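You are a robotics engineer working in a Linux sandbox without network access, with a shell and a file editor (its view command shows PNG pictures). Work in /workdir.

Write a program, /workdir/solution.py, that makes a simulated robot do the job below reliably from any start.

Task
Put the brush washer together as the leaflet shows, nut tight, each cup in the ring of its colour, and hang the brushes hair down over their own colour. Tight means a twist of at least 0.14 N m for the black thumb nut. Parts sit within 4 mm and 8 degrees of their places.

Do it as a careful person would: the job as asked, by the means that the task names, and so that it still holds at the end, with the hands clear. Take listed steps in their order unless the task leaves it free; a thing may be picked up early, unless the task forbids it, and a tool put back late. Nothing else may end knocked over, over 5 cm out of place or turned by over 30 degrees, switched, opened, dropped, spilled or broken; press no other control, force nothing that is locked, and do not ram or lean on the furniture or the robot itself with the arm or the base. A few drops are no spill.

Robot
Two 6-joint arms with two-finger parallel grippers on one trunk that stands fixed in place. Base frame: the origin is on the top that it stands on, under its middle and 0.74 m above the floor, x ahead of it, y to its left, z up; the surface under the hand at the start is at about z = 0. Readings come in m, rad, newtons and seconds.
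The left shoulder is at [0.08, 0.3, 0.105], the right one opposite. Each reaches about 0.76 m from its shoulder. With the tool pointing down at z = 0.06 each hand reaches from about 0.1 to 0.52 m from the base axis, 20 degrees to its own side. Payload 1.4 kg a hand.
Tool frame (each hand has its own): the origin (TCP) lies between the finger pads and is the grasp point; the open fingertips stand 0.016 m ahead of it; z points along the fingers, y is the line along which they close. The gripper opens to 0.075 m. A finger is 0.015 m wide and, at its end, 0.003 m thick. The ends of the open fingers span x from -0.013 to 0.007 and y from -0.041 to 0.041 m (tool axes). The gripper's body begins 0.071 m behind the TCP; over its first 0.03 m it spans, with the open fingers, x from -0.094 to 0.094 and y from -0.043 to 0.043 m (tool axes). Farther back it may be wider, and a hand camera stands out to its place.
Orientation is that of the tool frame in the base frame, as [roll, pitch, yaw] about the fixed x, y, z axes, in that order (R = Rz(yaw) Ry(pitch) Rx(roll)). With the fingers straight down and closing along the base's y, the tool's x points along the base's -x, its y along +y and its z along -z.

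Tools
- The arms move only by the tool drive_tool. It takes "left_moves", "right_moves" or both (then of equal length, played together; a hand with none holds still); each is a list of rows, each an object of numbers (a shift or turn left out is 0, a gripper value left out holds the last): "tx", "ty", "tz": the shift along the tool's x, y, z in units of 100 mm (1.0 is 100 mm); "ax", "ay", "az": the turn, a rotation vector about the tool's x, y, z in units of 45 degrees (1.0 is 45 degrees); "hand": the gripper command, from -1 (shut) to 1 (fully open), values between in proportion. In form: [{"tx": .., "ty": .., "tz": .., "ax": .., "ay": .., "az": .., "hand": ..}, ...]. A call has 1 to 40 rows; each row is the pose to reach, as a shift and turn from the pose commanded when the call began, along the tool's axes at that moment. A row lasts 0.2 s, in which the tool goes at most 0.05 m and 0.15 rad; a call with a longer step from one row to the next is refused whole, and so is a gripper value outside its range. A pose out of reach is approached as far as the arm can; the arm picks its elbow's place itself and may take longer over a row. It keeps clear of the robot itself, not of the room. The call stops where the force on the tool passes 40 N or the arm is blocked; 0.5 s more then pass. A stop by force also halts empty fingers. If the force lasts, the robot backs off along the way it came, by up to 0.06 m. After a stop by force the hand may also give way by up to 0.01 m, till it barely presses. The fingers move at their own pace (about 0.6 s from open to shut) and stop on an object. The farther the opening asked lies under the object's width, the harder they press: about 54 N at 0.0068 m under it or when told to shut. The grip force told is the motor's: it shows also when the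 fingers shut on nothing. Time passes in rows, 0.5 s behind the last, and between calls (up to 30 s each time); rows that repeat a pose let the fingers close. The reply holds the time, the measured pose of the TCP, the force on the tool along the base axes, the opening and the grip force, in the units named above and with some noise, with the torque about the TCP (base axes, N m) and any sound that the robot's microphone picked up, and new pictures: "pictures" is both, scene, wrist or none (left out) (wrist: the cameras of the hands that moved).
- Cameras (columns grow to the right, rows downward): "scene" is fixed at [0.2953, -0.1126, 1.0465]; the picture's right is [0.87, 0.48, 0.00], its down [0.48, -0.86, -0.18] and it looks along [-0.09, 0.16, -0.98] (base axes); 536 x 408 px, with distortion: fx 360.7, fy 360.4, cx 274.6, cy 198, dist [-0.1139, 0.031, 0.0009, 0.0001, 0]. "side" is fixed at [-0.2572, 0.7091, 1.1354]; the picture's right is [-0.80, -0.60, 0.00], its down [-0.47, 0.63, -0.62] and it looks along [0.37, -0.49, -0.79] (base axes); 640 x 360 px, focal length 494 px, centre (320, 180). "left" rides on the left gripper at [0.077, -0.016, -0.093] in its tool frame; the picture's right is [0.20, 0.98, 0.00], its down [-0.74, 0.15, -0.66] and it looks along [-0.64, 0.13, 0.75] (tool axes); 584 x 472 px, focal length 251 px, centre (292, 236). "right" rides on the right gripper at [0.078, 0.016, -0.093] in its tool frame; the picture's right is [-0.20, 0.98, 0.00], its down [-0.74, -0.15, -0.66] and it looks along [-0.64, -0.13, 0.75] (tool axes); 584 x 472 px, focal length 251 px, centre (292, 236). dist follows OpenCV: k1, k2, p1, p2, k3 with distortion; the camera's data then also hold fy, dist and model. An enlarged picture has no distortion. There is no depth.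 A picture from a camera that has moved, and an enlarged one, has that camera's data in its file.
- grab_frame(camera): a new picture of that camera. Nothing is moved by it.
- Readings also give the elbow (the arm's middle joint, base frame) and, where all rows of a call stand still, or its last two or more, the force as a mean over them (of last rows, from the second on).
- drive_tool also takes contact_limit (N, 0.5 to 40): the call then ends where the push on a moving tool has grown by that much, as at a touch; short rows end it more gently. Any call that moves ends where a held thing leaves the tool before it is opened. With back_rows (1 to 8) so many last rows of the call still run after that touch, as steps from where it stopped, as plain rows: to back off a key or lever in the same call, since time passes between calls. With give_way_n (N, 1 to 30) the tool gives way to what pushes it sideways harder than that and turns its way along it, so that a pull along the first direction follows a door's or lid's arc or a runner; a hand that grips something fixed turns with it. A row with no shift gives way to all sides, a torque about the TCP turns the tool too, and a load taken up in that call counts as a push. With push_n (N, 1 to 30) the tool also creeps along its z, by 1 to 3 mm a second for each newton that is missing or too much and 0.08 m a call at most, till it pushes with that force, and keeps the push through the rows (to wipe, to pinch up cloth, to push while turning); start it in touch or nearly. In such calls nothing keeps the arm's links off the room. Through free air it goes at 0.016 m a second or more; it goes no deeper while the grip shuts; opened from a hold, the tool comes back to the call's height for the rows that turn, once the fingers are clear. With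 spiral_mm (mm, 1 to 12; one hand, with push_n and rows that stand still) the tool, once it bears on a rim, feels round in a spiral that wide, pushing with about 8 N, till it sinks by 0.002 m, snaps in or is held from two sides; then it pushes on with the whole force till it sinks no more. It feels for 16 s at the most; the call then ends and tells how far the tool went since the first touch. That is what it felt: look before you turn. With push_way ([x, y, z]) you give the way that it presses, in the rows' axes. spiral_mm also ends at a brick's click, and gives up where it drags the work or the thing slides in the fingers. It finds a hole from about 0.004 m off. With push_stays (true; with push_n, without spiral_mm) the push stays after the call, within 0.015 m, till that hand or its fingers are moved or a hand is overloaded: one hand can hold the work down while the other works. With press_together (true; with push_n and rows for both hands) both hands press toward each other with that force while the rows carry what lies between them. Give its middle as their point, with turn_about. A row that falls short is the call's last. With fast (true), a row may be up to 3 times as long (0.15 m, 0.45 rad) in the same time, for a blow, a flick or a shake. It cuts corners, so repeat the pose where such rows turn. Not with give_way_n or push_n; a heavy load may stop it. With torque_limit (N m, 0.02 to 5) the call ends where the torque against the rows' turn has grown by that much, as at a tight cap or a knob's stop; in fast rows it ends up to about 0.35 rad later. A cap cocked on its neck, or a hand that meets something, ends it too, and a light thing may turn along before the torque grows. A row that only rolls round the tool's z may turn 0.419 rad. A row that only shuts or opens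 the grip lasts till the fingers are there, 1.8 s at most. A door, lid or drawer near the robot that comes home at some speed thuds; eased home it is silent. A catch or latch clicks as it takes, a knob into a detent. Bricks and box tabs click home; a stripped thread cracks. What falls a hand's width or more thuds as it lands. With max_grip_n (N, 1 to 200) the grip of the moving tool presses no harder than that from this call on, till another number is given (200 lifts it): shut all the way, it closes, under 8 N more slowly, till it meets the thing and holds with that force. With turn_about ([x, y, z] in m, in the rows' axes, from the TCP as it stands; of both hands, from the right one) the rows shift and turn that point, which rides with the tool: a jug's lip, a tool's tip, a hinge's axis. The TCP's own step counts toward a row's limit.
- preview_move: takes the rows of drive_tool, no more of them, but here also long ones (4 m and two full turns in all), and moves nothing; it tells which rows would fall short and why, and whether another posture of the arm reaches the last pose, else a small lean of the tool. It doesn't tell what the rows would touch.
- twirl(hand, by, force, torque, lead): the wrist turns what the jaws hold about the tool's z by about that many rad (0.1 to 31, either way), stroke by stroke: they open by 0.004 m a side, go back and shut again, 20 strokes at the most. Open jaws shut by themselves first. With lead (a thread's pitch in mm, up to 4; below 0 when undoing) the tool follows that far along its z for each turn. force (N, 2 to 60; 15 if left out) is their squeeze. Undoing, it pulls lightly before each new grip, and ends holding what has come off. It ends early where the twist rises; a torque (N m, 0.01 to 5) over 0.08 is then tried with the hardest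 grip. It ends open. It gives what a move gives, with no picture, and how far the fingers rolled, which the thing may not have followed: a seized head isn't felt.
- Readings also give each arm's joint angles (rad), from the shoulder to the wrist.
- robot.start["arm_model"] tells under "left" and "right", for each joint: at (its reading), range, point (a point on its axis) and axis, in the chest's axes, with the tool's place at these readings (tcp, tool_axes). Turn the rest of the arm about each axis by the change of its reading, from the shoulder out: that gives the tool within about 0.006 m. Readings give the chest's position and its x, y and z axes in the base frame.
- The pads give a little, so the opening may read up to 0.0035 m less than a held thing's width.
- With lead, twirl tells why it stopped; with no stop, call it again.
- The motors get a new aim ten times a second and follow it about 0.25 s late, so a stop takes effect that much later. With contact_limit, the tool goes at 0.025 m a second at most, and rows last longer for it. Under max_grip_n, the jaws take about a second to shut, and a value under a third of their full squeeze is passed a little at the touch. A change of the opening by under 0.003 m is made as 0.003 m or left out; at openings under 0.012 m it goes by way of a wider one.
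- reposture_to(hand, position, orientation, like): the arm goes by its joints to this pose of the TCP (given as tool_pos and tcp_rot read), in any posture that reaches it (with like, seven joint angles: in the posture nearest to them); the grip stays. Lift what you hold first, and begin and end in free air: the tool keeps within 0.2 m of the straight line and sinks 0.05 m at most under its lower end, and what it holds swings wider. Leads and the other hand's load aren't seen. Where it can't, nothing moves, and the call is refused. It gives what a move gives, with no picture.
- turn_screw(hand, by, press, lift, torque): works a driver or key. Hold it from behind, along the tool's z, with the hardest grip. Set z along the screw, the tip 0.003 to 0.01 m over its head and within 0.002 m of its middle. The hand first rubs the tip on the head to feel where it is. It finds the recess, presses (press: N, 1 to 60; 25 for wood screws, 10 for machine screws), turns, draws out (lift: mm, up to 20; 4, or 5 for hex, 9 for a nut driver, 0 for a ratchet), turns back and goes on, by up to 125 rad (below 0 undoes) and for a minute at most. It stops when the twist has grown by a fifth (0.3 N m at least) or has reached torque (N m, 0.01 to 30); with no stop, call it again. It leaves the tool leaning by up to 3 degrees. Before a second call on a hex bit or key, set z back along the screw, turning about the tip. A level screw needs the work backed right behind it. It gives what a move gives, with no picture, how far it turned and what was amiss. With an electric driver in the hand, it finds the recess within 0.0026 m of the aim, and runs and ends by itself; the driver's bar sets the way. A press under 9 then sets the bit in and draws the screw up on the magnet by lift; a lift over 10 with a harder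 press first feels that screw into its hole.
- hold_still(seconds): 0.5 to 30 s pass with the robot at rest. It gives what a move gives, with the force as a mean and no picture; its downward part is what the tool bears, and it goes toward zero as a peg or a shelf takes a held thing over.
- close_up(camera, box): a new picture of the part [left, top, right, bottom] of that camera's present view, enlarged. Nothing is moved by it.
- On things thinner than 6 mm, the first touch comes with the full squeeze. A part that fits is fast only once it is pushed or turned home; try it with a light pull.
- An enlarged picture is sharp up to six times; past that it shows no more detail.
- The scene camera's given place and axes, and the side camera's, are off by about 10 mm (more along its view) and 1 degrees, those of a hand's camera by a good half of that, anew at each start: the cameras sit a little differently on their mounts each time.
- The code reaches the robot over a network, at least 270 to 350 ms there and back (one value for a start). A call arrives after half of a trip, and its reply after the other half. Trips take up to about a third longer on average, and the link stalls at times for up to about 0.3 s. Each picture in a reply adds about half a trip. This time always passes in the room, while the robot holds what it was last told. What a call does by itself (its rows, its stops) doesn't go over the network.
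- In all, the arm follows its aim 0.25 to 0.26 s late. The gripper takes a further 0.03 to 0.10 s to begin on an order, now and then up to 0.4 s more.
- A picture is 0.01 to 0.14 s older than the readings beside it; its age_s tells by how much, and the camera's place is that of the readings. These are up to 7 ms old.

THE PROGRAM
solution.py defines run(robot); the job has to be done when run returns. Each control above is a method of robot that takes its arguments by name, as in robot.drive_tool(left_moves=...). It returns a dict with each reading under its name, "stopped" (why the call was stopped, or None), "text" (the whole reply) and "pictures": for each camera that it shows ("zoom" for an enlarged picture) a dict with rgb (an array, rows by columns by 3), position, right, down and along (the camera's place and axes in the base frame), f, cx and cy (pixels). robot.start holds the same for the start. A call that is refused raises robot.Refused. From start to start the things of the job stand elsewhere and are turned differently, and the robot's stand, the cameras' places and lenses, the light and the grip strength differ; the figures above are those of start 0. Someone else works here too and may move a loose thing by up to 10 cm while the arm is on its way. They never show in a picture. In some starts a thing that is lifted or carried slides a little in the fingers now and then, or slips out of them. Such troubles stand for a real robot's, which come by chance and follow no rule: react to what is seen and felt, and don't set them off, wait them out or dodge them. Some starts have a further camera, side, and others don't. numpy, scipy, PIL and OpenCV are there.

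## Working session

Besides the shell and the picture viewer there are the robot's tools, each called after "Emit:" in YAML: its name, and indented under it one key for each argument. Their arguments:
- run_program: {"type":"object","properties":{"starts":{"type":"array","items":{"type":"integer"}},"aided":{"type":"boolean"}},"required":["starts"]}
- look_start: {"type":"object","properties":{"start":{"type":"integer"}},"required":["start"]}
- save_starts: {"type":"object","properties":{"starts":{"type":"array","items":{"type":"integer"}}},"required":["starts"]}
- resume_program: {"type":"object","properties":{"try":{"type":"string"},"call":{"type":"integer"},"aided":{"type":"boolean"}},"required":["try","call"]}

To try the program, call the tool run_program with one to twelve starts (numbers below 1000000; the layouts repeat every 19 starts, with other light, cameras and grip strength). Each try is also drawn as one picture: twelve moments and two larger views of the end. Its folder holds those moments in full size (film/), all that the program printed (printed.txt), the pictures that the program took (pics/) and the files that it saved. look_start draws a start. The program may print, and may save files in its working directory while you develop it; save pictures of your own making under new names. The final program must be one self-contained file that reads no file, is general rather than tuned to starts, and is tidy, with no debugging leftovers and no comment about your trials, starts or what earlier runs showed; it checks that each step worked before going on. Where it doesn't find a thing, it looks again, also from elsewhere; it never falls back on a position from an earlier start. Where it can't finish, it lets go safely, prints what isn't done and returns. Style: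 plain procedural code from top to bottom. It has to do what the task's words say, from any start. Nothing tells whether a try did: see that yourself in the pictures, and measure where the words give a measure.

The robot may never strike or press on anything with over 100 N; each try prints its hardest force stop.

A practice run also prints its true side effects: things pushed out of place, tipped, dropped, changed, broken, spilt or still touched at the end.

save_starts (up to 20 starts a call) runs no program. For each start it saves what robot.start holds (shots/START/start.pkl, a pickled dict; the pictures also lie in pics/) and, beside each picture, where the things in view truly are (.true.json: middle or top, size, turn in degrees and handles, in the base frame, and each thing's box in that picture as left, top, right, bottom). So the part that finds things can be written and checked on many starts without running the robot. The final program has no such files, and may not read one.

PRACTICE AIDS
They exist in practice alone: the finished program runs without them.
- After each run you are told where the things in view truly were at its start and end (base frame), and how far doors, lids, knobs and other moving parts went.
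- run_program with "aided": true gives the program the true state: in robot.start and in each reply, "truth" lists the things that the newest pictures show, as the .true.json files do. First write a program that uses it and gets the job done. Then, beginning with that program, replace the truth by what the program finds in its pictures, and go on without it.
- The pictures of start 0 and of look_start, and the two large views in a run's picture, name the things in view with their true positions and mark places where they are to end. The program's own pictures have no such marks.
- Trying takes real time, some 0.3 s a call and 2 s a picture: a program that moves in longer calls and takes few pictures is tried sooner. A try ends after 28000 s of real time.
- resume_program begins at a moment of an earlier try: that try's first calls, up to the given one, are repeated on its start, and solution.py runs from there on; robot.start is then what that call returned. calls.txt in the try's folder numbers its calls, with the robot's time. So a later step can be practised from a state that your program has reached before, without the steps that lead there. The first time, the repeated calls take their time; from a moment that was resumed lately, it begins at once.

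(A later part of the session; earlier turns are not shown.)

View /tmp/m.jpg

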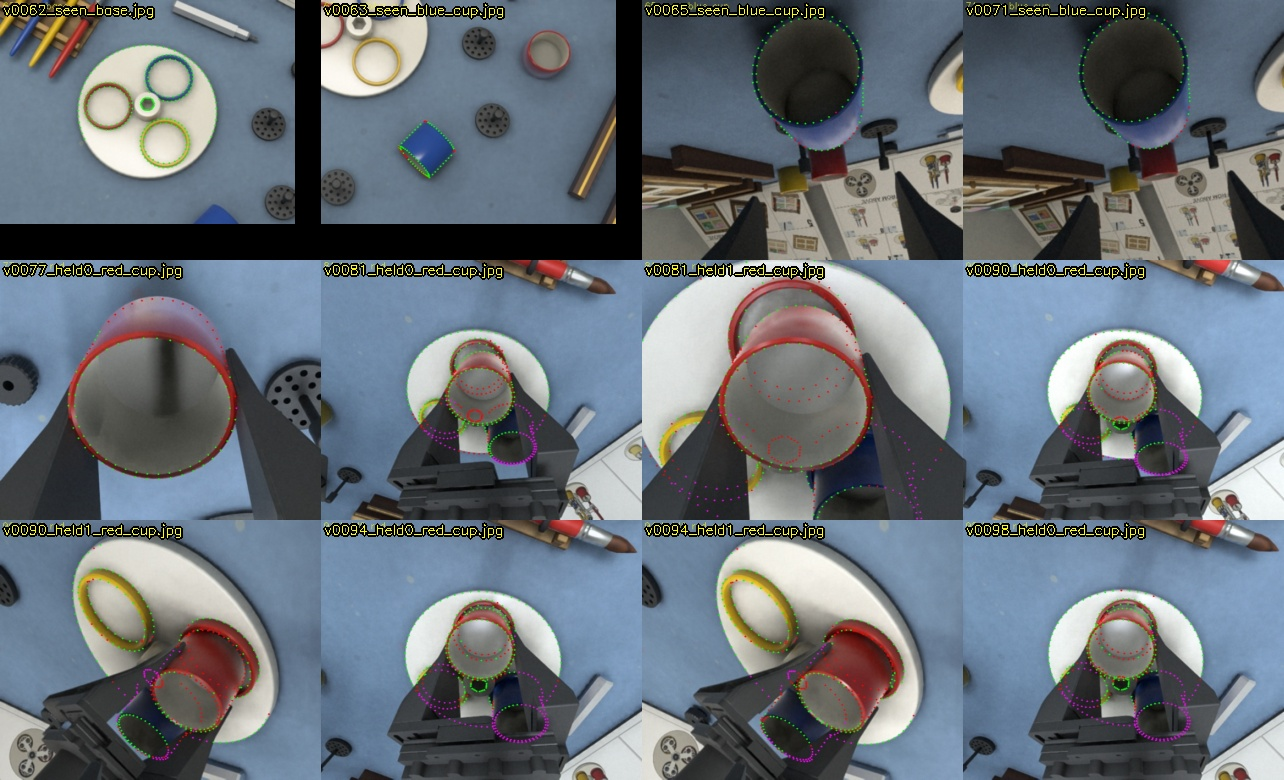

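```bash
cd /workdir; ls; wc -l src/*.py; cat src/1_head.py src/2_arm.py
```

```text
__pycache__
dev
pics
runs
shots
solution.py
src
start0
view
   101 src/1_head.py
   169 src/2_arm.py
   283 src/3_room.py
   235 src/4a_outline.py
   194 src/4b_sight.py
   271 src/4c_find.py
   177 src/5_plan.py
    97 src/5b_calib.py
   537 src/6_job.py
    56 src/7_run.py
  2120 total
"""Put the brush washer together and hang the brushes.

Things are found by fitting their outlines to pictures: first with the scene
camera, then from close by with a hand's camera. Each arm is calibrated on its
own fingers and on the washer's base. Lengths are in m and angles in rad,
except in the tables of shapes, which are in mm. Poses are 4 x 4 matrices.
"""
import cv2
import numpy as np
from scipy.optimize import least_squares
from scipy.spatial import ConvexHull
from scipy.spatial.transform import Rotation

MM = 1e-3
DEG = np.pi / 180
UP = np.array([0.0, 0.0, 1.0])
HANDS = ("left", "right")
COLOURS = ("blue", "red", "yellow")

CELL = {}    # the robot, its scene camera and the random numbers of the planner
ARMS = {}    # for each hand: calibration, joint angles, opening and what it holds
THINGS = {}  # for each thing: kind, colour, pose and, once fitted in, its seat on the base


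class Trouble(Exception):
    """A step did not work as planned."""


# ---------------------------------------------------------------- geometry

def frame(R=np.eye(3), p=np.zeros(3)):
    """Pose from a rotation and a position; either may be a stack."""
    R, p = np.asarray(R), np.asarray(p)
    T = np.zeros(np.broadcast_shapes(R.shape[:-2], p.shape[:-1]) + (4, 4))
    T[..., :3, :3], T[..., :3, 3], T[..., 3, 3] = R, p, 1
    return T


def spin(axis, angle):
    """Rotation about the x, y or z axis (0, 1, 2)."""
    i, j = (axis + 1) % 3, (axis + 2) % 3
    R = np.zeros(np.shape(angle) + (3, 3))
    R[..., axis, axis] = 1
    R[..., i, i] = R[..., j, j] = np.cos(angle)
    R[..., j, i], R[..., i, j] = np.sin(angle), -np.sin(angle)
    return R


def nudge(x):
    """Pose from a shift and a rotation vector."""
    x = np.asarray(x, float)
    return frame(Rotation.from_rotvec(x[..., 3:]).as_matrix(), x[..., :3])


def gap(A, B):
    """Shift and rotation vector that lead from pose A to pose B, in A's axes."""
    D = np.linalg.inv(A) @ B
    return np.concatenate([D[..., :3, 3], Rotation.from_matrix(D[..., :3, :3]).as_rotvec()], -1)


def carry(T, points):
    """Points given in the frame T, in the frame that T is given in."""
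    return np.asarray(points) @ T[:3, :3].T + T[:3, 3]


def shifted(T, shift):
    return frame(p=shift) @ T


def raised(tool, height):
    """The tool's pose moved upward, square to the line along which the fingers close."""
    across = tool[..., :3, 1]
    return shifted(tool, height * unit(UP - across * across[..., 2:]))


def pointing_down(yaw, tilt):
    """Tool axes with the fingers down, tilted away from the hand's camera."""
    return spin(2, yaw) @ np.diag([-1.0, 1.0, -1.0]) @ spin(1, -np.asarray(tilt))


def length(v):
    return np.linalg.norm(v, axis=-1)


def heading(v):
    return np.arctan2(v[..., 1], v[..., 0])


def unit(v):
    return v / length(v)[..., None]


def other_hand(hand):
    return HANDS[1 - HANDS.index(hand)]


def grid_of(*axes):
    """All combinations of the given values, one to a row."""
    return np.stack(np.meshgrid(*axes, indexing="ij"), -1).reshape(-1, len(axes))


# ---------------------------------------------------------------- arm

SHOULDERS = {"left": np.array([0.06, 0.3, 0.105]), "right": np.array([0.06, -0.3, 0.105])}
LOWEST = np.array([-2.5, -1.536, 0.035, -1.536, -1.536, -2.059])
HIGHEST = np.array([2.5, 2.059, 2.85, 1.536, 1.536, 2.059])
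FRICTION = np.array([4, 8, 8, 5, 8, 6]) * 1e-3  # how far each joint trails its command
READY = np.array([0, 0.45, 1.3, 1.4, 0, 0])
RESTS = {"left": np.array([1.85, 0.15, 1.45, 1.35, 0, 0]),
         "right": np.array([-0.9, -0.35, 1.75, 1.25, 0, 0])}
MOUNTS = {"left": nudge([0.07751, -0.0161, -0.09337, -0.59918, -0.48836, 1.30371]),
          "right": nudge([0.0776, 0.01614, -0.09269, -0.51459, -0.63262, 1.68974])}
WIDEST = 0.075
STRETCHED = 0.4  # elbow angle under which the arm is too straight for fine work


def links(q):
    """Frames of upper arm, forearm, wrist and tool, from the shoulder's axis."""
    swing, shoulder, elbow, pitch, yaw, roll = np.moveaxis(np.asarray(q), -1, 0)
    upper = frame(spin(2, swing)) @ frame(spin(1, shoulder), [0.02, 0, 0])
    fore = upper @ frame(spin(1, elbow - np.pi / 2), [0, 0, 0.264])
    wrist = fore @ frame(spin(1, pitch), [0.245, 0, 0.06])
    hand = wrist @ frame(spin(2, yaw) @ spin(1, np.pi / 2) @ spin(2, roll), [0.074, 0, 0])
    return upper, fore, wrist, hand @ frame(p=[0.044, 0, 0.1663])


def angles(T):
    """Joint angles for a tool pose from the shoulder's axis; NaN out of reach."""
    W = T[..., :3, 3] - 0.1663 * T[..., :3, 2] - 0.044 * T[..., :3, 0]
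    swing = heading(W)
    R = spin(2, -swing) @ T[..., :3, :3]
    yaw = np.arcsin(np.clip(R[..., 1, 2], -1, 1))
    slope = (np.arctan2(-R[..., 2, 2], R[..., 0, 2]) + np.pi / 2) % (2 * np.pi) - np.pi / 2
    rest = spin(1, -np.pi / 2) @ spin(2, -yaw) @ spin(1, -slope) @ R
    out = length(W[..., :2]) - 0.02 - 0.074 * np.cos(slope)
    high = W[..., 2] + 0.074 * np.sin(slope)
    a, b, d = 0.264, np.hypot(0.245, 0.06), np.hypot(out, high)
    with np.errstate(invalid="ignore"):
        shoulder = np.arctan2(out, high) - np.arccos((a * a + d * d - b * b) / (2 * a * d))
    fore = np.arctan2(a * np.cos(shoulder) - high, out - a * np.sin(shoulder)) + np.arctan2(0.06, 0.245)
    return np.stack([swing, shoulder, fore - shoulder + np.pi / 2, slope - fore, yaw,
                     heading(rest[..., :, 0])], -1)


def tool_pose(hand, q=None):
    """Where the tool truly is at these joint readings (the present ones if left out)."""
    arm = ARMS[hand]
    return shifted(links((arm["q"] if q is None else q) + arm["offsets"])[3], arm["origin"])


def joints_for(hand, T):
    """The joint readings at which the tool truly has this pose."""
    return angles(shifted(T, -ARMS[hand]["origin"])) - ARMS[hand]["offsets"]


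def joint_room(q):
    """Angle to the nearest joint limit."""
    return np.nan_to_num(np.minimum(q - LOWEST, HIGHEST - q).min(-1), nan=-1)


def take_readings(reply):
    for hand in HANDS:
        R = Rotation.from_euler("xyz", reply[hand + "_tcp_rot"]).as_matrix()
        ARMS[hand]["q"] = angles(frame(R, reply[hand + "_tool_pos"] - SHOULDERS[hand]))
        ARMS[hand]["width"] = reply[hand + "_width"]
        ARMS[hand]["squeeze"] = reply[hand + "_finger_force"]
        ARMS[hand]["posture"] = list(reply[hand + "_joint angles"])
    return reply


def forget_aim(hand):
    """After a stop the commanded pose lies about where the tool has got to."""
    ARMS[hand].update(aim=ARMS[hand]["q"], way=np.zeros(6), aim_known=False)


def in_short_steps(aims, stride):
    """The rows of joint angles after the first, with more put in where a step is too long for one row."""
    steps = gap(links(aims[:-1])[3], links(aims[1:])[3])
    counts = np.maximum(length(steps[:, :3]) / 0.045, length(steps[:, 3:]) / 0.135) // stride + 1
    return np.vstack([np.linspace(a, b, int(count) + 1)[1:] for a, b, count in zip(aims, aims[1:], counts)])


def drive(hand, aims, opening=None, **limits):
    """Command these joint angles, one set to a row. Returns why it ended early, or None."""
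    arm = ARMS[hand]
    aims = in_short_steps(np.vstack([arm["aim"], np.clip(aims, LOWEST, HIGHEST)]), 3 if "fast" in limits else 1)
    for first in range(0, len(aims), 40):
        part = aims[first:first + 40]
        steps = gap(links(arm["aim"])[3], links(part)[3]) / ([0.1] * 3 + [45 * DEG] * 3)
        rows = [dict(zip(("tx", "ty", "tz", "ax", "ay", "az"), step.tolist())) for step in steps]
        if opening is not None:
            rows = [dict(row, hand=float(2 * opening / WIDEST - 1)) for row in rows]
        try:
            reply = take_readings(CELL["robot"].drive_tool(**{hand + "_moves": rows}, **limits))
        except CELL["robot"].Refused as refusal:
            raise Trouble(f"a move of the {hand} arm was refused: {refusal}")
        arm["aim"] = part[-1]
        dev_reply(hand, reply)  #DEV
        behind = gap(links(arm["q"])[3], links(arm["aim"])[3])
        if reply["stopped"] or "out of reach" in reply["text"] or length(behind[:3]) > 0.03 or length(behind[3:]) > 0.08:
            forget_aim(hand)
            return reply["stopped"] or "the arm fell short"
    return None


def follow(hand, path, opening=None, **limits):
    """Move through these joint angles, leading each joint by what its friction holds it back."""
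    arm = ARMS[hand]
    if joint_room(np.array(path)).min() < -0.06:
        raise Trouble("the pose is out of reach")
    aims, last = [], arm["q"]
    for q in path:
        moving = np.abs(q - last) > 0.0015
        arm["way"] = np.where(moving, np.sign(q - last), arm["way"])
        last = np.where(moving, q, last)
        aims.append(q + FRICTION * arm["way"])
    return drive(hand, np.array(aims), opening, **limits)


def joint_line(a, b, pace=1.0):
    """Joint angles from a to b, in steps that fit into one row each."""
    poses = links(np.linspace(a, b, 21))[3]
    steps = gap(poses[:-1], poses[1:])
    count = 20 * max(length(steps[:, :3]).max() / 0.035, length(steps[:, 3:]).max() / 0.105) / pace
    return np.linspace(a, b, int(count) + 2)[1:]


def straight_line(hand, start, goal, step=0.008):
    """Joint angles that take the tool along a straight line."""
    way = gap(start, goal)
    count = int(max(length(way[:3]) / step, length(way[3:]) / 0.06)) + 1
    return joints_for(hand, start @ nudge(np.outer(np.arange(1, count + 1) / count, way)))


def slide(hand, goal, step=0.008, **limits):
    """Move the tool straight to the goal. Returns why it ended early, or None."""
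    return follow(hand, straight_line(hand, tool_pose(hand), goal, step), **limits)


def settle(hand, goal, within, **limits):
    """Slide down to the goal, and come in anew until the readings agree with it."""
    for tries_left in (3, 2, 1, 0):
        stop = slide(hand, goal, 0.006, **limits)
        miss = np.abs(tool_pose(hand)[:3, 3] - goal[:3, 3])
        if stop or not tries_left or (miss < np.multiply(within, MM)).all():
            return stop
        arm = ARMS[hand]
        arm.update(aim=arm["aim"] + 0.4 * (arm["q"] - joints_for(hand, goal)), aim_known=False)
        slide(hand, raised(goal, 0.005), 0.006)


def renew_aim(hand):
    """Command the present pose outright, so that rows count from a known pose again."""
    arm = ARMS[hand]
    q = np.clip(arm["q"], LOWEST + 0.02, HIGHEST - 0.02)
    T = shifted(links(q)[3], SHOULDERS[hand])
    try:
        take_readings(CELL["robot"].reposture_to(
            hand=hand, position=T[:3, 3].tolist(), like=arm["posture"],
            orientation=Rotation.from_matrix(T[:3, :3]).as_euler("xyz").tolist()))
        arm.update(aim=q, aim_known=True)
    except CELL["robot"].Refused:
        forget_aim(hand)


def set_fingers(hand, opening, force=200):
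    drive(hand, np.array([ARMS[hand]["aim"]] * 2), opening, max_grip_n=force)
    return ARMS[hand]["width"]
```

```bash
cd /workdir; cat src/3_room.py
```

```text
# ---------------------------------------------------------------- shapes and clearance

def tube(inner, outer, bottom, top, at=np.eye(4)):
    return at, True, np.array([inner, outer, bottom, top]) * MM


def block(half_x, half_y, bottom, top, at=np.eye(4)):
    return at, False, np.array([half_x, half_y, bottom, top]) * MM


def around(k, radius=0.0):
    """Frame on the k-th of the washer's three spokes."""
    return frame(spin(2, k * 120 * DEG)) @ frame(p=[radius * MM, 0, 0])


HEADROOM = 0.045  # on its way the arm keeps over whatever may stand on the table
LEAFLET_LEAN = frame(spin(1, 30 * DEG))
SOLIDS = {
    "base": [tube(0, 91.6, 0, 12), tube(8.5, 17, 12, 36)] + [tube(28, 32, 12, 18.5, around(k, 52)) for k in range(3)],
    "cup": [tube(25, 27, 0, 45), tube(0, 26, 0, 4)],
    "grid": [tube(0, 22, 0, 6), tube(0, 3, 6, 40), tube(0, 6, 40, 54)],
    "post": [tube(0, 8, 3, 94), tube(0, 6, 94, 111), tube(0, 3, 111, 126)],
    "hanger": [tube(6.5, 16.5, 0, 20)] + [block(13, 9, 0, 9.5, around(k, 28)) for k in range(3)]
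    + [block(12, 27, 0, 10, around(k, 52)) for k in range(3)],
    "nut": [tube(3, 13.5, 6, 16), tube(0, 7.5, 0, 6)],
    "brush": [tube(0, 4, 10, 24), tube(0, 5, 24, 140), tube(0, 9.5, 71.5, 76.5), tube(0, 3, 140, 170)],
    "leaflet": [block(5, 215, 0, 325, LEAFLET_LEAN)],
}
# Balls (x, y, z, radius) that enclose a thing while it is carried.
BULK = {
    "cup": [[14 * np.cos(a), 14 * np.sin(a), z, 16] for a in np.arange(6) * 60 * DEG for z in (13, 32)],
    "grid": [[15 * np.cos(a), 15 * np.sin(a), 5, 9] for a in np.arange(6) * 60 * DEG] + [[0, 0, 25, 6]],
    "post": [[0, 0, z, 9] for z in range(8, 125, 11)],
    "hanger": [[*(spin(2, k * 120 * DEG) @ [x, y, 7]), 13] for k in range(3)
               for x, y in ((10, 0), (30, 0), (52, 0), (52, 18), (52, -18))],
    "nut": [[0, 0, 10, 14]],
    "brush": [[0, 0, z, 6] for z in range(5, 170, 8)],
}
# One finger, layer by layer: z, from x, to x, thickness.
FINGER = [(14.5, -6.2, 6.2, 3), (10.5, -10, 6.5, 3.6), (6, -13, 7, 4.2), (1, -17, 7, 4.8), (-4.5, -21, 7.5, 5.4),
          (-11, -25, 8, 6), (-18, -30, 8, 9), (-27, -37, 8, 13), (-38, -53, 8, 17.5), (-50, -76, 9, 23),
          (-62, -94, 12, 27)]
FINGER_BALLS = np.array([[x, t / 2, z, t / 2] for z, a, b, t in FINGER
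                         for x in np.linspace(a + t / 2, b - t / 2, int((b - a) / max(t, 5)) + 1)]) * MM
PALM_BALLS = np.array([[x, y, -77, 19] for x in (-78, -53, -28, -4) for y in (-32, -11, 11, 32)]
                      + [[-44, 0, -112, 38], [-44, 0, -140, 38], [-44, 0, -166, 42]]) * MM
ROUGH_HAND = np.array([[-44, 0, -166, 44], [-44, 0, -120, 44], [-65, 0, -70, 50], [-15, 0, -70, 54], [-8, 0, -15, 48]]) * MM
LINK_BALLS = [np.array(balls) * MM for balls in (
    [[0, 0, z, 42] for z in (70, 120, 170, 220, 264)],
    [[x, 0, 60, 42] for x in (40, 90, 140, 190)],
    [[0, 0, 0, 50], [35, 0, 40, 42], [74, 0, 60, 44]])]


def hand_balls(hand, opening, camera=True):
    """Balls that fill the hand, in the tool's frame; the fingers' come first."""
    finger = FINGER_BALLS + [0, opening / 2, 0, 0]
    balls = [finger, finger * [1, -1, 1, 1], PALM_BALLS]
    if camera:
        lens = ARMS[hand]["mount"][:3, 3]
        balls += [np.c_[np.linspace([-0.015, 0, -0.125], lens, 6)[1:], [0.009] * 4 + [0.023]]]
    return np.concatenate(balls)


def rough_balls(hand, q):
    """A few large balls that enclose the arm with its hand and camera."""
    lens = ARMS[hand]["mount"][:3, 3]
    balls = np.r_[ROUGH_HAND, [[*lens, 0.032], [0.025, 0, -0.11, 0.025]]]
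    return robot_balls(hand, q, balls)


def room_between(a, b):
    """Least distance between two sets of balls; either may be a stack of sets."""
    a, b = a[..., :, None, :], b[..., None, :, :]
    return (length(a[..., :3] - b[..., :3]) - a[..., 3] - b[..., 3]).min((-1, -2))


def placed_balls(T, balls):
    """Balls given in the frame T, or in each of a stack of frames."""
    centres = balls[:, :3] @ np.swapaxes(T[..., :3, :3], -1, -2) + T[..., None, :3, 3]
    return np.concatenate([centres, np.broadcast_to(balls[:, 3:], centres.shape[:-1] + (1,))], -1)


def robot_balls(hand, q, balls):
    """The arm's own balls and the given ones of its hand, in the base frame."""
    frames = [shifted(T, ARMS[hand]["origin"]) for T in links(q + ARMS[hand]["offsets"])]
    return np.concatenate([placed_balls(T, b) for T, b in zip(frames, LINK_BALLS + [balls])], -2)


def solids_of(kind, pose):
    return [(pose @ at, round_, size) for at, round_, size in SOLIDS[kind]]


def lowest_point(kind, pose):
    """Height of the thing's lowest point, for a pose or a stack of them."""
    up = pose[..., 2, 2].clip(-1, 1)
    return pose[..., 2, 3] + np.min([np.minimum(bottom * up, top * up) - radius * np.sqrt(1 - up ** 2)
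                                     for _, round_, (_, radius, bottom, top) in SOLIDS[kind] if round_], 0)


def room_of(name, poses):
    """Least distance from the thing, at each of these poses, to all others."""
    balls = placed_balls(poses, np.array(BULK[THINGS[name]["kind"]]) * MM)
    free = np.min([distance_to(solid, balls[..., :3].reshape(-1, 3)) for solid in known_solids([name])], 0)
    return (free.reshape(balls.shape[:-1]) - balls[..., 3]).min(-1)


def body_of(kind, pose):
    """Points that span the thing."""
    corners = [carry(at, grid_of([-(b if round_ else a), b if round_ else a], [-b, b], [bottom, top]))
               for at, round_, (a, b, bottom, top) in solids_of(kind, pose)]
    return np.vstack(corners)


def fixed_solids():
    """Camera mast and the arms' feet, as wide as the robot itself keeps clear of them."""
    solids = [tube(0, 58, 0, 80), tube(0, 42, 0, 620, frame(spin(1, -17 * DEG))),
              block(80, 60, 540, 720, frame(p=[-0.11, 0, 0]))]
    return solids + [tube(0, 72, 0, 150, frame(p=SHOULDERS[hand] * [1, 1, 0])) for hand in HANDS]


def loose_solids(without=()):
    """The things of the job and the rack under the brushes."""
    solids = list(CELL["rack"])
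    for name, thing in THINGS.items():
        if thing["pose"] is not None and name not in without:
            solids += solids_of(thing["kind"], thing["pose"])
    return solids


def known_solids(without=()):
    return fixed_solids() + loose_solids(without)


def solids_round(name):
    """The known solids but for those that would move with this thing."""
    return known_solids([other for other, thing in THINGS.items() if other == name or name == "base" and thing["seated"]])


def distance_to(solid, points):
    at, round_, (a, b, bottom, top) = solid
    x, y, z = ((points - at[:3, 3]) @ at[:3, :3]).T
    if round_:
        side = np.hypot(x, y) - b
        side = np.maximum(side, a - b - side) if a else side
    else:
        side = outside(np.abs(x) - a, np.abs(y) - b)
    return outside(side, np.maximum(bottom - z, z - top))


def outside(a, b):
    """Distance to a corner, from the distances to its two faces."""
    return np.hypot(np.maximum(a, 0), np.maximum(b, 0)) + np.minimum(np.maximum(a, b), 0)


def room_for(balls, solids):
    """Least distance from each set of balls to the solids, up to a few centimetres."""
    centres, free = balls[..., :3].reshape(-1, 3), np.full(balls[..., 3].size, 0.08)
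    for solid in solids:
        at, _, size = solid
        offset = centres - at[:3, 3]
        near = np.flatnonzero(np.einsum("ij,ij->i", offset, offset) < (np.hypot(size[:2].max() * 1.5, size[3]) + 0.07) ** 2)
        free[near] = np.minimum(free[near], distance_to(solid, centres[near]))
    return (free.reshape(balls.shape[:-1]) - balls[..., 3]).min(-1)


def clearances(hand, q, opening, load=None, without=(), floor=0.0, alone=False):
    """For each row of q, the free distances round the arm: to the things, the floor, the rest of the room,
    the robot's stand, the arm itself and the other arm.

    load: kind and pose in the tool of what it carries. alone: the other arm will be at rest.
    """
    balls = hand_balls(hand, opening)
    if load:
        balls = np.concatenate([balls, placed_balls(load[1], np.array(BULK[load[0]]) * MM)])
    body = robot_balls(hand, q, balls)
    upper_arm, rest_of_arm = np.split(body, [len(LINK_BALLS[0])], 1)
    palm = body[:, 2 * len(FINGER_BALLS) - len(balls):]
    room = [block(10, 1000, 0, 1000, frame(p=[0.71, 0, 0]))]
    if THINGS["leaflet"]["pose"] is not None:  # a second leaflet stands to the right of it
        room.append(block(60, 500, 0, 300, THINGS["leaflet"]["pose"] @ frame(p=[0, -0.7, 0]) @ LEAFLET_LEAN @ frame(p=[0.05, 0, 0])))
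    over_others = (np.maximum(palm[..., 2] - 0.03, 0.06 - beyond_area(palm)) - palm[..., 3]).min(1)
    other = other_hand(hand)
    beside = rough_balls(other, RESTS[other] if alone else ARMS[other]["q"])
    return np.stack([room_for(rest_of_arm, loose_solids(without)), (body[..., 2] - body[..., 3]).min(1) - floor,
                     np.minimum(room_for(body, room), over_others), room_for(rest_of_arm, fixed_solids()),
                     room_between(palm, np.concatenate([upper_arm, rest_of_arm[:, :2]], 1)) - 0.008,
                     room_between(rough_balls(hand, q), beside) - 0.025], -1)


def present_clearances(hand, q, floor=0.0):
    """The same for the hand as it is, with what it holds."""
    arm = ARMS[hand]
    return clearances(hand, q, arm["width"], arm["holds"] and (THINGS[arm["holds"]]["kind"], arm["grip"]), floor=floor)


def beyond_area(points):
    """How far the points are outside the part of the table where the things of this job stood."""
    return (points[..., :2] @ CELL["area"][:, :2].T + CELL["area"][:, 2]).max(-1)


def route(hand, goal):
    """Waypoints in joint angles from here to the goal, round everything that is known."""
    arm, rng = ARMS[hand], CELL["rng"]
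    ends = np.array([arm["q"], goal])
    end_room = present_clearances(hand, ends, HEADROOM)
    margins = np.array([20, 20, 20, 12, 12, 20]) * MM

    def free(a, b):
        q = np.linspace(a, b, int(np.abs(b - a).max() / 0.025) + 2)
        needed = (end_room - 0.002 + 0.06 * length(q[:, None] - ends)[..., None]).min(1).clip(max=margins)
        return all((present_clearances(hand, q[part], HEADROOM) > needed[part]).all()
                   for part in (slice(None, None, -8), slice(None)))

    if free(*ends):
        return [goal]
    trees, highest = [[[ends[0]]], [[ends[1]]]], tool_pose(hand, ends)[:, 2, 3].max() + (0.03 if arm["holds"] else 0.2)
    for count in range(1500):
        margins *= 0.9994
        tree, other = trees[count % 2], trees[1 - count % 2]
        target = ends[0] + rng.uniform(-0.1, 1.1) * (goal - ends[0]) + rng.normal(0, min(0.7, 0.15 + count / 500), 6)
        target = np.clip(target, LOWEST + 0.05, HIGHEST - 0.05)
        branch = min(tree, key=lambda chain: length(chain[-1] - target))
        step = branch[-1] + (target - branch[-1]) * min(1, rng.uniform(0.2, 1.2) / length(target - branch[-1]))
        if tool_pose(hand, step)[2, 3] > highest + count / 3000 or not free(branch[-1], step):
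            continue
        tree.append(branch + [step])
        meeting = min(other, key=lambda chain: length(chain[-1] - step))
        if free(step, meeting[-1]):
            path = (tree[-1] + meeting[::-1])[::1 if count % 2 == 0 else -1]
            short, at = [], 0
            while at < len(path) - 1:
                at = next(k for k in range(len(path) - 1, at, -1) if k == at + 1 or free(path[at], path[k]))
                short.append(path[at])
            dev_note("route", hand, count, len(short))  #DEV
            return short
    raise Trouble("there is no free way to the pose")


def draw_clear(hand):
    """Move the hand straight up or back from between the things, by the way that passes them widest."""
    slopes, sizes = grid_of([0, 0.3, 0.5, 0.7, 1], [0.02, 0.04, 0.065, 0.09, 0.12]).T
    for _ in range(3):
        tool = tool_pose(hand)
        ways = sizes[:, None] * unit(np.outer(slopes, UP) - np.outer(1 - slopes, tool[:3, 2]))
        q = joints_for(hand, shifted(tool, ways[:, None] * np.linspace(0, 1, 13)[:, None]))
        free = present_clearances(hand, np.nan_to_num(q).reshape(-1, 6)).reshape(*q.shape[:2], -1)
        nearer = (np.minimum(free[:, :1] - 0.001, 0.004) - free).max((1, 2)).clip(0)
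        wide = free[..., 0].clip(max=0.02)
        scores = wide.mean(1) / 2 + wide[:, -1] - 0.05 * sizes - 5 * nearer + joint_room(q).min(1).clip(max=0)
        best = scores.argmax()
        dev_note("clear", hand, slopes[best], sizes[best] / MM, free[best, [0, -1]].ravel() / MM)  #DEV
        stop = slide(hand, shifted(tool, ways[best]), 0.01)
        if present_clearances(hand, ARMS[hand]["q"][None])[0, 0] > 0.008:
            return
        if stop:
            slopes, sizes = slopes[slopes != slopes[best]], sizes[slopes != slopes[best]]


def travel(hand, goal, opening=None):
    """Go to these joint angles through free air, setting the fingers on the way."""
    arm = ARMS[hand]
    if joint_room(goal) < -0.06:
        raise Trouble("the pose is out of reach")
    arm["watches"] = False
    if present_clearances(hand, arm["q"][None])[0, 0] < 0.005:
        draw_clear(hand)
    if not arm["aim_known"]:
        renew_aim(hand)
    path = [arm["q"]]
    for waypoint in route(hand, goal):
        line = joint_line(path[-1], waypoint, 0.75 if arm["holds"] else 1.0)
        path += [*line, waypoint]
    stop = follow(hand, path[1:], opening)
    if stop:
        reached = length(np.array(path) - arm["q"]).argmin()
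        follow(hand, path[reached::-1][:5])
        THINGS["base"]["lost"] = True
    for each in HANDS:
        check_hold(each)
    if stop:
        raise Trouble(f"the {hand} arm was stopped on its way: {stop}")
```

```bash
cd /workdir; cat src/5_plan.py
```

```text
# ---------------------------------------------------------------- grasps

# at: place of the grip on the thing's axis; below: how far the fingertips reach under it;
# width and open: finger opening on the thing and on the way to it; force: squeeze in N;
# depth: how far the thing goes into its seat; turns: its equal turns about its axis;
# twist: how many degrees it may turn about that axis as the fingers close;
# slack: how many degrees short of a stance it may be let go, to tip into it by itself.
GRIPS = {
    "cup": dict(at=[35], below=11, width=54, open=75, force=14, depth=7, turns=24, twist=0, slack=18),
    "grid": dict(at=[47], below=8, width=12, open=30, force=45, depth=41, turns=24, twist=0, slack=35),
    "post": dict(at=[80, 68], below=6, width=18.4, open=38, force=45, depth=24, turns=6, twist=8, slack=0),
    "hanger": dict(at=[16.5], below=5, width=31.5, open=50, force=35, depth=32, turns=3, twist=3, slack=0),
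    "nut": dict(at=[11], below=5.5, width=28, open=46, force=25, depth=6, turns=24, twist=0, slack=18),
    "brush": dict(at=[94, 132], below=7, width=10.5, open=24, force=30, depth=71.5, turns=36, twist=0, slack=0),
}
HOVER = 0.065
NUT_SET = frame(p=[0, 0, 0.026])  # the nut over the hanger: set on its stud, and tight
NUT_HOME = frame(p=[0, 0, 0.020])
NUT_PITCH = 0.001
NUT_TWIST = 0.22  # N m


def holding_poses(kind, pose, yaw, tilt, at):
    """Tool poses with these headings and tilts that hold the thing at these places on its axis."""
    R = pointing_down(yaw, tilt)
    points = pose[:3, 3] + at[:, None] * pose[:3, 2]
    below = np.minimum(GRIPS[kind]["below"] * MM, points[:, 2] - 0.002)
    bite = 0.016 - (below - 0.0062 * np.abs(np.sin(tilt))) / np.cos(tilt)
    return frame(R, points - bite[:, None] * R[:, :, 2])


def grasp_poses(kind, pose):
    """Tool poses that hold the thing where it stands or lies, and how plain each is, from 0 to 1."""
    usual = stance_of(kind, pose) == LOOKS[kind]["stances"][0]
    yaws = heading(pose[:3, 2]) + np.array([0, np.pi]) if is_lying(pose) else np.arange(24) * 15 * DEG
    if kind == "hanger":  # its hub has six flats
        yaws = heading(pose[:3, 0]) + np.arange(6) * 60 * DEG
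    tilts = np.arange(-45, 56, 5) if is_lying(pose) or not usual else np.array([0, 8, 16, 24, 32, 40, -12])
    places = GRIPS[kind]["at"] + [12] * (kind == "cup" and not usual)
    leans = np.arange(-36, 37, 12) if kind == "brush" and is_lying(pose) else [0]
    yaw, tilt, at, lean = grid_of(yaws, tilts * DEG, np.multiply(places, MM), np.multiply(leans, DEG)).T
    poses = pose @ frame(spin(2, lean)) @ np.linalg.inv(pose) @ holding_poses(kind, pose, yaw, tilt, at)
    balls = placed_balls(poses, hand_balls("left", (GRIPS[kind]["width"] + 2) * MM, camera=False))
    along = 0.003 * pose[:3, 2] * (kind == "brush")  # its collar has to stay clear of the fingers
    fits = room_for(balls, solids_of(kind, shifted(pose, along))) > -0.001
    return poses[fits], (1 - 0.6 * np.abs(lean) - 0.3 * np.abs(tilt) * (not is_lying(pose)))[fits]


def rating(hand, poses, rises, opening, without, margin=0.02):
    """How well the hand can work at each pose and at these heights over it; under 0 it cannot."""
    q = np.stack([joints_for(hand, raised(poses, rise)) for rise in rises])
    bent = np.nan_to_num(q[..., 2]).min(0) - STRETCHED
    score = np.minimum((joint_room(q).min(0) - margin) / 0.2, bent / 0.7).clip(max=1)
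    for row in q:
        able = np.flatnonzero(score > 0)
        if len(able):
            free = clearances(hand, row[able], opening, without=without, alone=True).min(1)
            score[able] = np.minimum(score[able], 0.1 + free / 0.01)
    return score


def best_seat_pose(hand, name, seat, grip):
    """Best of the thing's equal turns in which to set it into its seat: (rating, tool pose)."""
    kind = THINGS[name]["kind"]
    sizes = GRIPS[kind]
    poses = seat @ frame(spin(2, np.arange(sizes["turns"]) * 2 * np.pi / sizes["turns"])) @ np.linalg.inv(grip)
    top = sizes["depth"] * MM + 0.008
    score = rating(hand, poses, (0, top / 2, top), (sizes["width"] + 11) * MM, [name])
    if kind in ("post", "brush"):  # better with room to draw the hand back
        back = rating(hand, poses @ frame(p=[0, 0, -0.03]), [0.0], (sizes["width"] + 11) * MM, [name])
        score = np.where(back > 0, score, 0.3 * score)
    to_middle = THINGS["base"]["pose"][:2, 3] - seat[:2, 3]
    score = np.where(score > 0, score + 0.02 * (1 - poses[:, :2, 0] @ to_middle / 0.3), score)
    return score.max() * (kind in ("post", "brush") or grip[2, 2] < -0.73), poses[score.argmax()]


def setting_down(kind, grip, stance, yaws):
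    """For each heading of the tool: its pose to let the held thing go over the origin, and the thing's pose
    at rest; and how far the thing has to drop because the fingers meet the table first."""
    held = np.arctan2(-grip[0, 2], -grip[2, 2])
    tilt = held - np.copysign(stance * DEG, held)
    slack = GRIPS[kind]["slack"] * DEG
    short = tilt - np.clip(tilt - np.clip(tilt, -20 * DEG, 30 * DEG), -slack, slack)
    tools, rests = (frame(pointing_down(yaws, angle)) for angle in (short, tilt))
    tools = shifted(tools, onto_table(kind, tools @ grip))
    balls = placed_balls(tools, hand_balls("left", GRIPS[kind]["width"] * MM, camera=False))
    drop = (0.001 + balls[..., 3] - balls[..., 2]).max().clip(0)
    return shifted(tools, drop * UP), shifted(rests @ grip, onto_table(kind, rests @ grip)), drop


def ways_down(kind, grip):
    """The stances in which the thing, held like this, can be set on the table, each with a rating."""
    ways = []
    for rank, stance in enumerate(LOOKS[kind]["stances"]):
        tool, _, drop = setting_down(kind, grip, stance, 0.0)
        if drop < 0.006 and tool[2, 2] < -0.55:
            ways.append((0.3 ** rank * tool[2, 2] ** 2 * (1 - 100 * drop), stance))
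    return sorted(ways)[::-1]


def within_reach(hand, tool):
    """The pose, or one with the held thing in the same place and the tool tilted until the arm can reach it."""
    grip = ARMS[hand]["grip"]
    point = (tool @ grip)[:3, 3]
    sideways = np.cross(point - SHOULDERS[hand], UP) / length((point - SHOULDERS[hand])[:2])
    for tilt in np.arange(0, 26) * DEG:
        pose = frame(p=point) @ nudge(np.r_[0, 0, 0, tilt * sideways]) @ frame(p=-point) @ tool
        if joint_room(joints_for(hand, pose)) > 0.005:
            return pose
    raise Trouble("the pose is out of reach")


def best_grasp(name, pose, seat):
    """Best way to take a thing from its pose to a seat, or else to the table: (rating, hand, pose in the tool)."""
    kind = THINGS[name]["kind"]
    poses, plain = grasp_poses(kind, pose)
    grips = np.linalg.inv(poses) @ pose
    best = (0, None, None)
    for hand in HANDS:
        score = plain * rating(hand, poses, (0, 0.025, HOVER), GRIPS[kind]["open"] * MM, [name])
        for failed_hand, tool in THINGS[name]["failed"]:
            score[(length(gap(tool, poses) * [8, 8, 8, 1, 1, 1]) < 0.5) & (failed_hand == hand)] *= 0.3
        tried = set()
        for k in np.argsort(-score):
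            if score[k] <= best[0]:
                break
            axis = tuple(grips[k, :3, 2:].round(3).ravel())
            if axis in tried and GRIPS[kind]["turns"] > 6:
                continue
            tried.add(axis)
            if seat is None:
                onward = max([worth for worth, _ in ways_down(kind, grips[k])], default=0)
            else:
                onward = min(1, best_seat_pose(hand, name, seat, grips[k])[0])
            best = max(best, (score[k] * onward, hand, grips[k]), key=lambda item: item[0])
    return best


def best_stroke(pose):
    """The hand and the tool poses for a long clockwise turn round the nut, with little tilt."""
    best = (0, None, None)
    for hand in HANDS:
        for tilt in np.array([0, 5, 10, 16, 24, -8, -16]) * DEG:
            poses = holding_poses("nut", pose, *grid_of(-np.arange(80) * 0.12, tilt, GRIPS["nut"]["at"][0] * MM).T)
            able = rating(hand, poses, [0.0], GRIPS["nut"]["open"] * MM, ["nut"], margin=0.04) > 0
            for run in np.split(np.arange(len(poses)), np.flatnonzero(np.diff(able)) + 1):
                run = run[max(0, len(run) // 2 - 13):][:26]
                best = max(best, (able[run].sum() * (1 - abs(tilt)), hand, poses[run]), key=lambda item: item[0])
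    if best[0] < 4:
        raise Trouble("no hand can turn the nut")
    return best[1:]


def relay_spot(hand, name, seat):
    """Where to set the held thing down so that it can be taken further: (tool pose, the thing's pose at rest)."""
    kind, grip = THINGS[name]["kind"], ARMS[hand]["grip"]
    places = grid_of(np.arange(0.14, 0.5, 0.02), np.arange(-0.15, 0.46, 0.02), [0.0])[:, None]
    best = (0, None, None)
    for worth, stance in ways_down(kind, grip):
        tools, rests = (shifted(poses, places).reshape(-1, 4, 4)
                        for poses in setting_down(kind, grip, stance, np.arange(24) * 15 * DEG)[:2])
        able = np.flatnonzero((joint_room(joints_for(hand, tools)) > 0.1) & (beyond_area(core_of(kind, rests)) < -0.03))
        able = CELL["rng"].permutation(able)[:1500]
        able = able[room_of(name, rests[able]) > 0.022][:200] if len(able) else able
        scores = rating(hand, tools[able], (0, 0.03, HOVER), (GRIPS[kind]["width"] + 11) * MM, [name])
        for score, k in sorted(zip(scores[scores > 0].round(1), able[scores > 0]), key=lambda item: -item[0])[:40]:
            if worth * score > best[0]:
                onward = best_grasp(name, rests[k], seat)[0] or 0.03 * best_grasp(name, rests[k], None)[0]
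                best = max(best, (worth * score * onward, tools[k], rests[k]), key=lambda item: item[0])
            if best[0] > 0.6 * worth * score:
                break
    if best[1] is None:
        raise Trouble(f"there is no place to lay the {name} down")
    dev_note("relay", name, best[0], best[2][:3, 3] / MM, best[2][:3, 2])  #DEV
    return best[1:]
```

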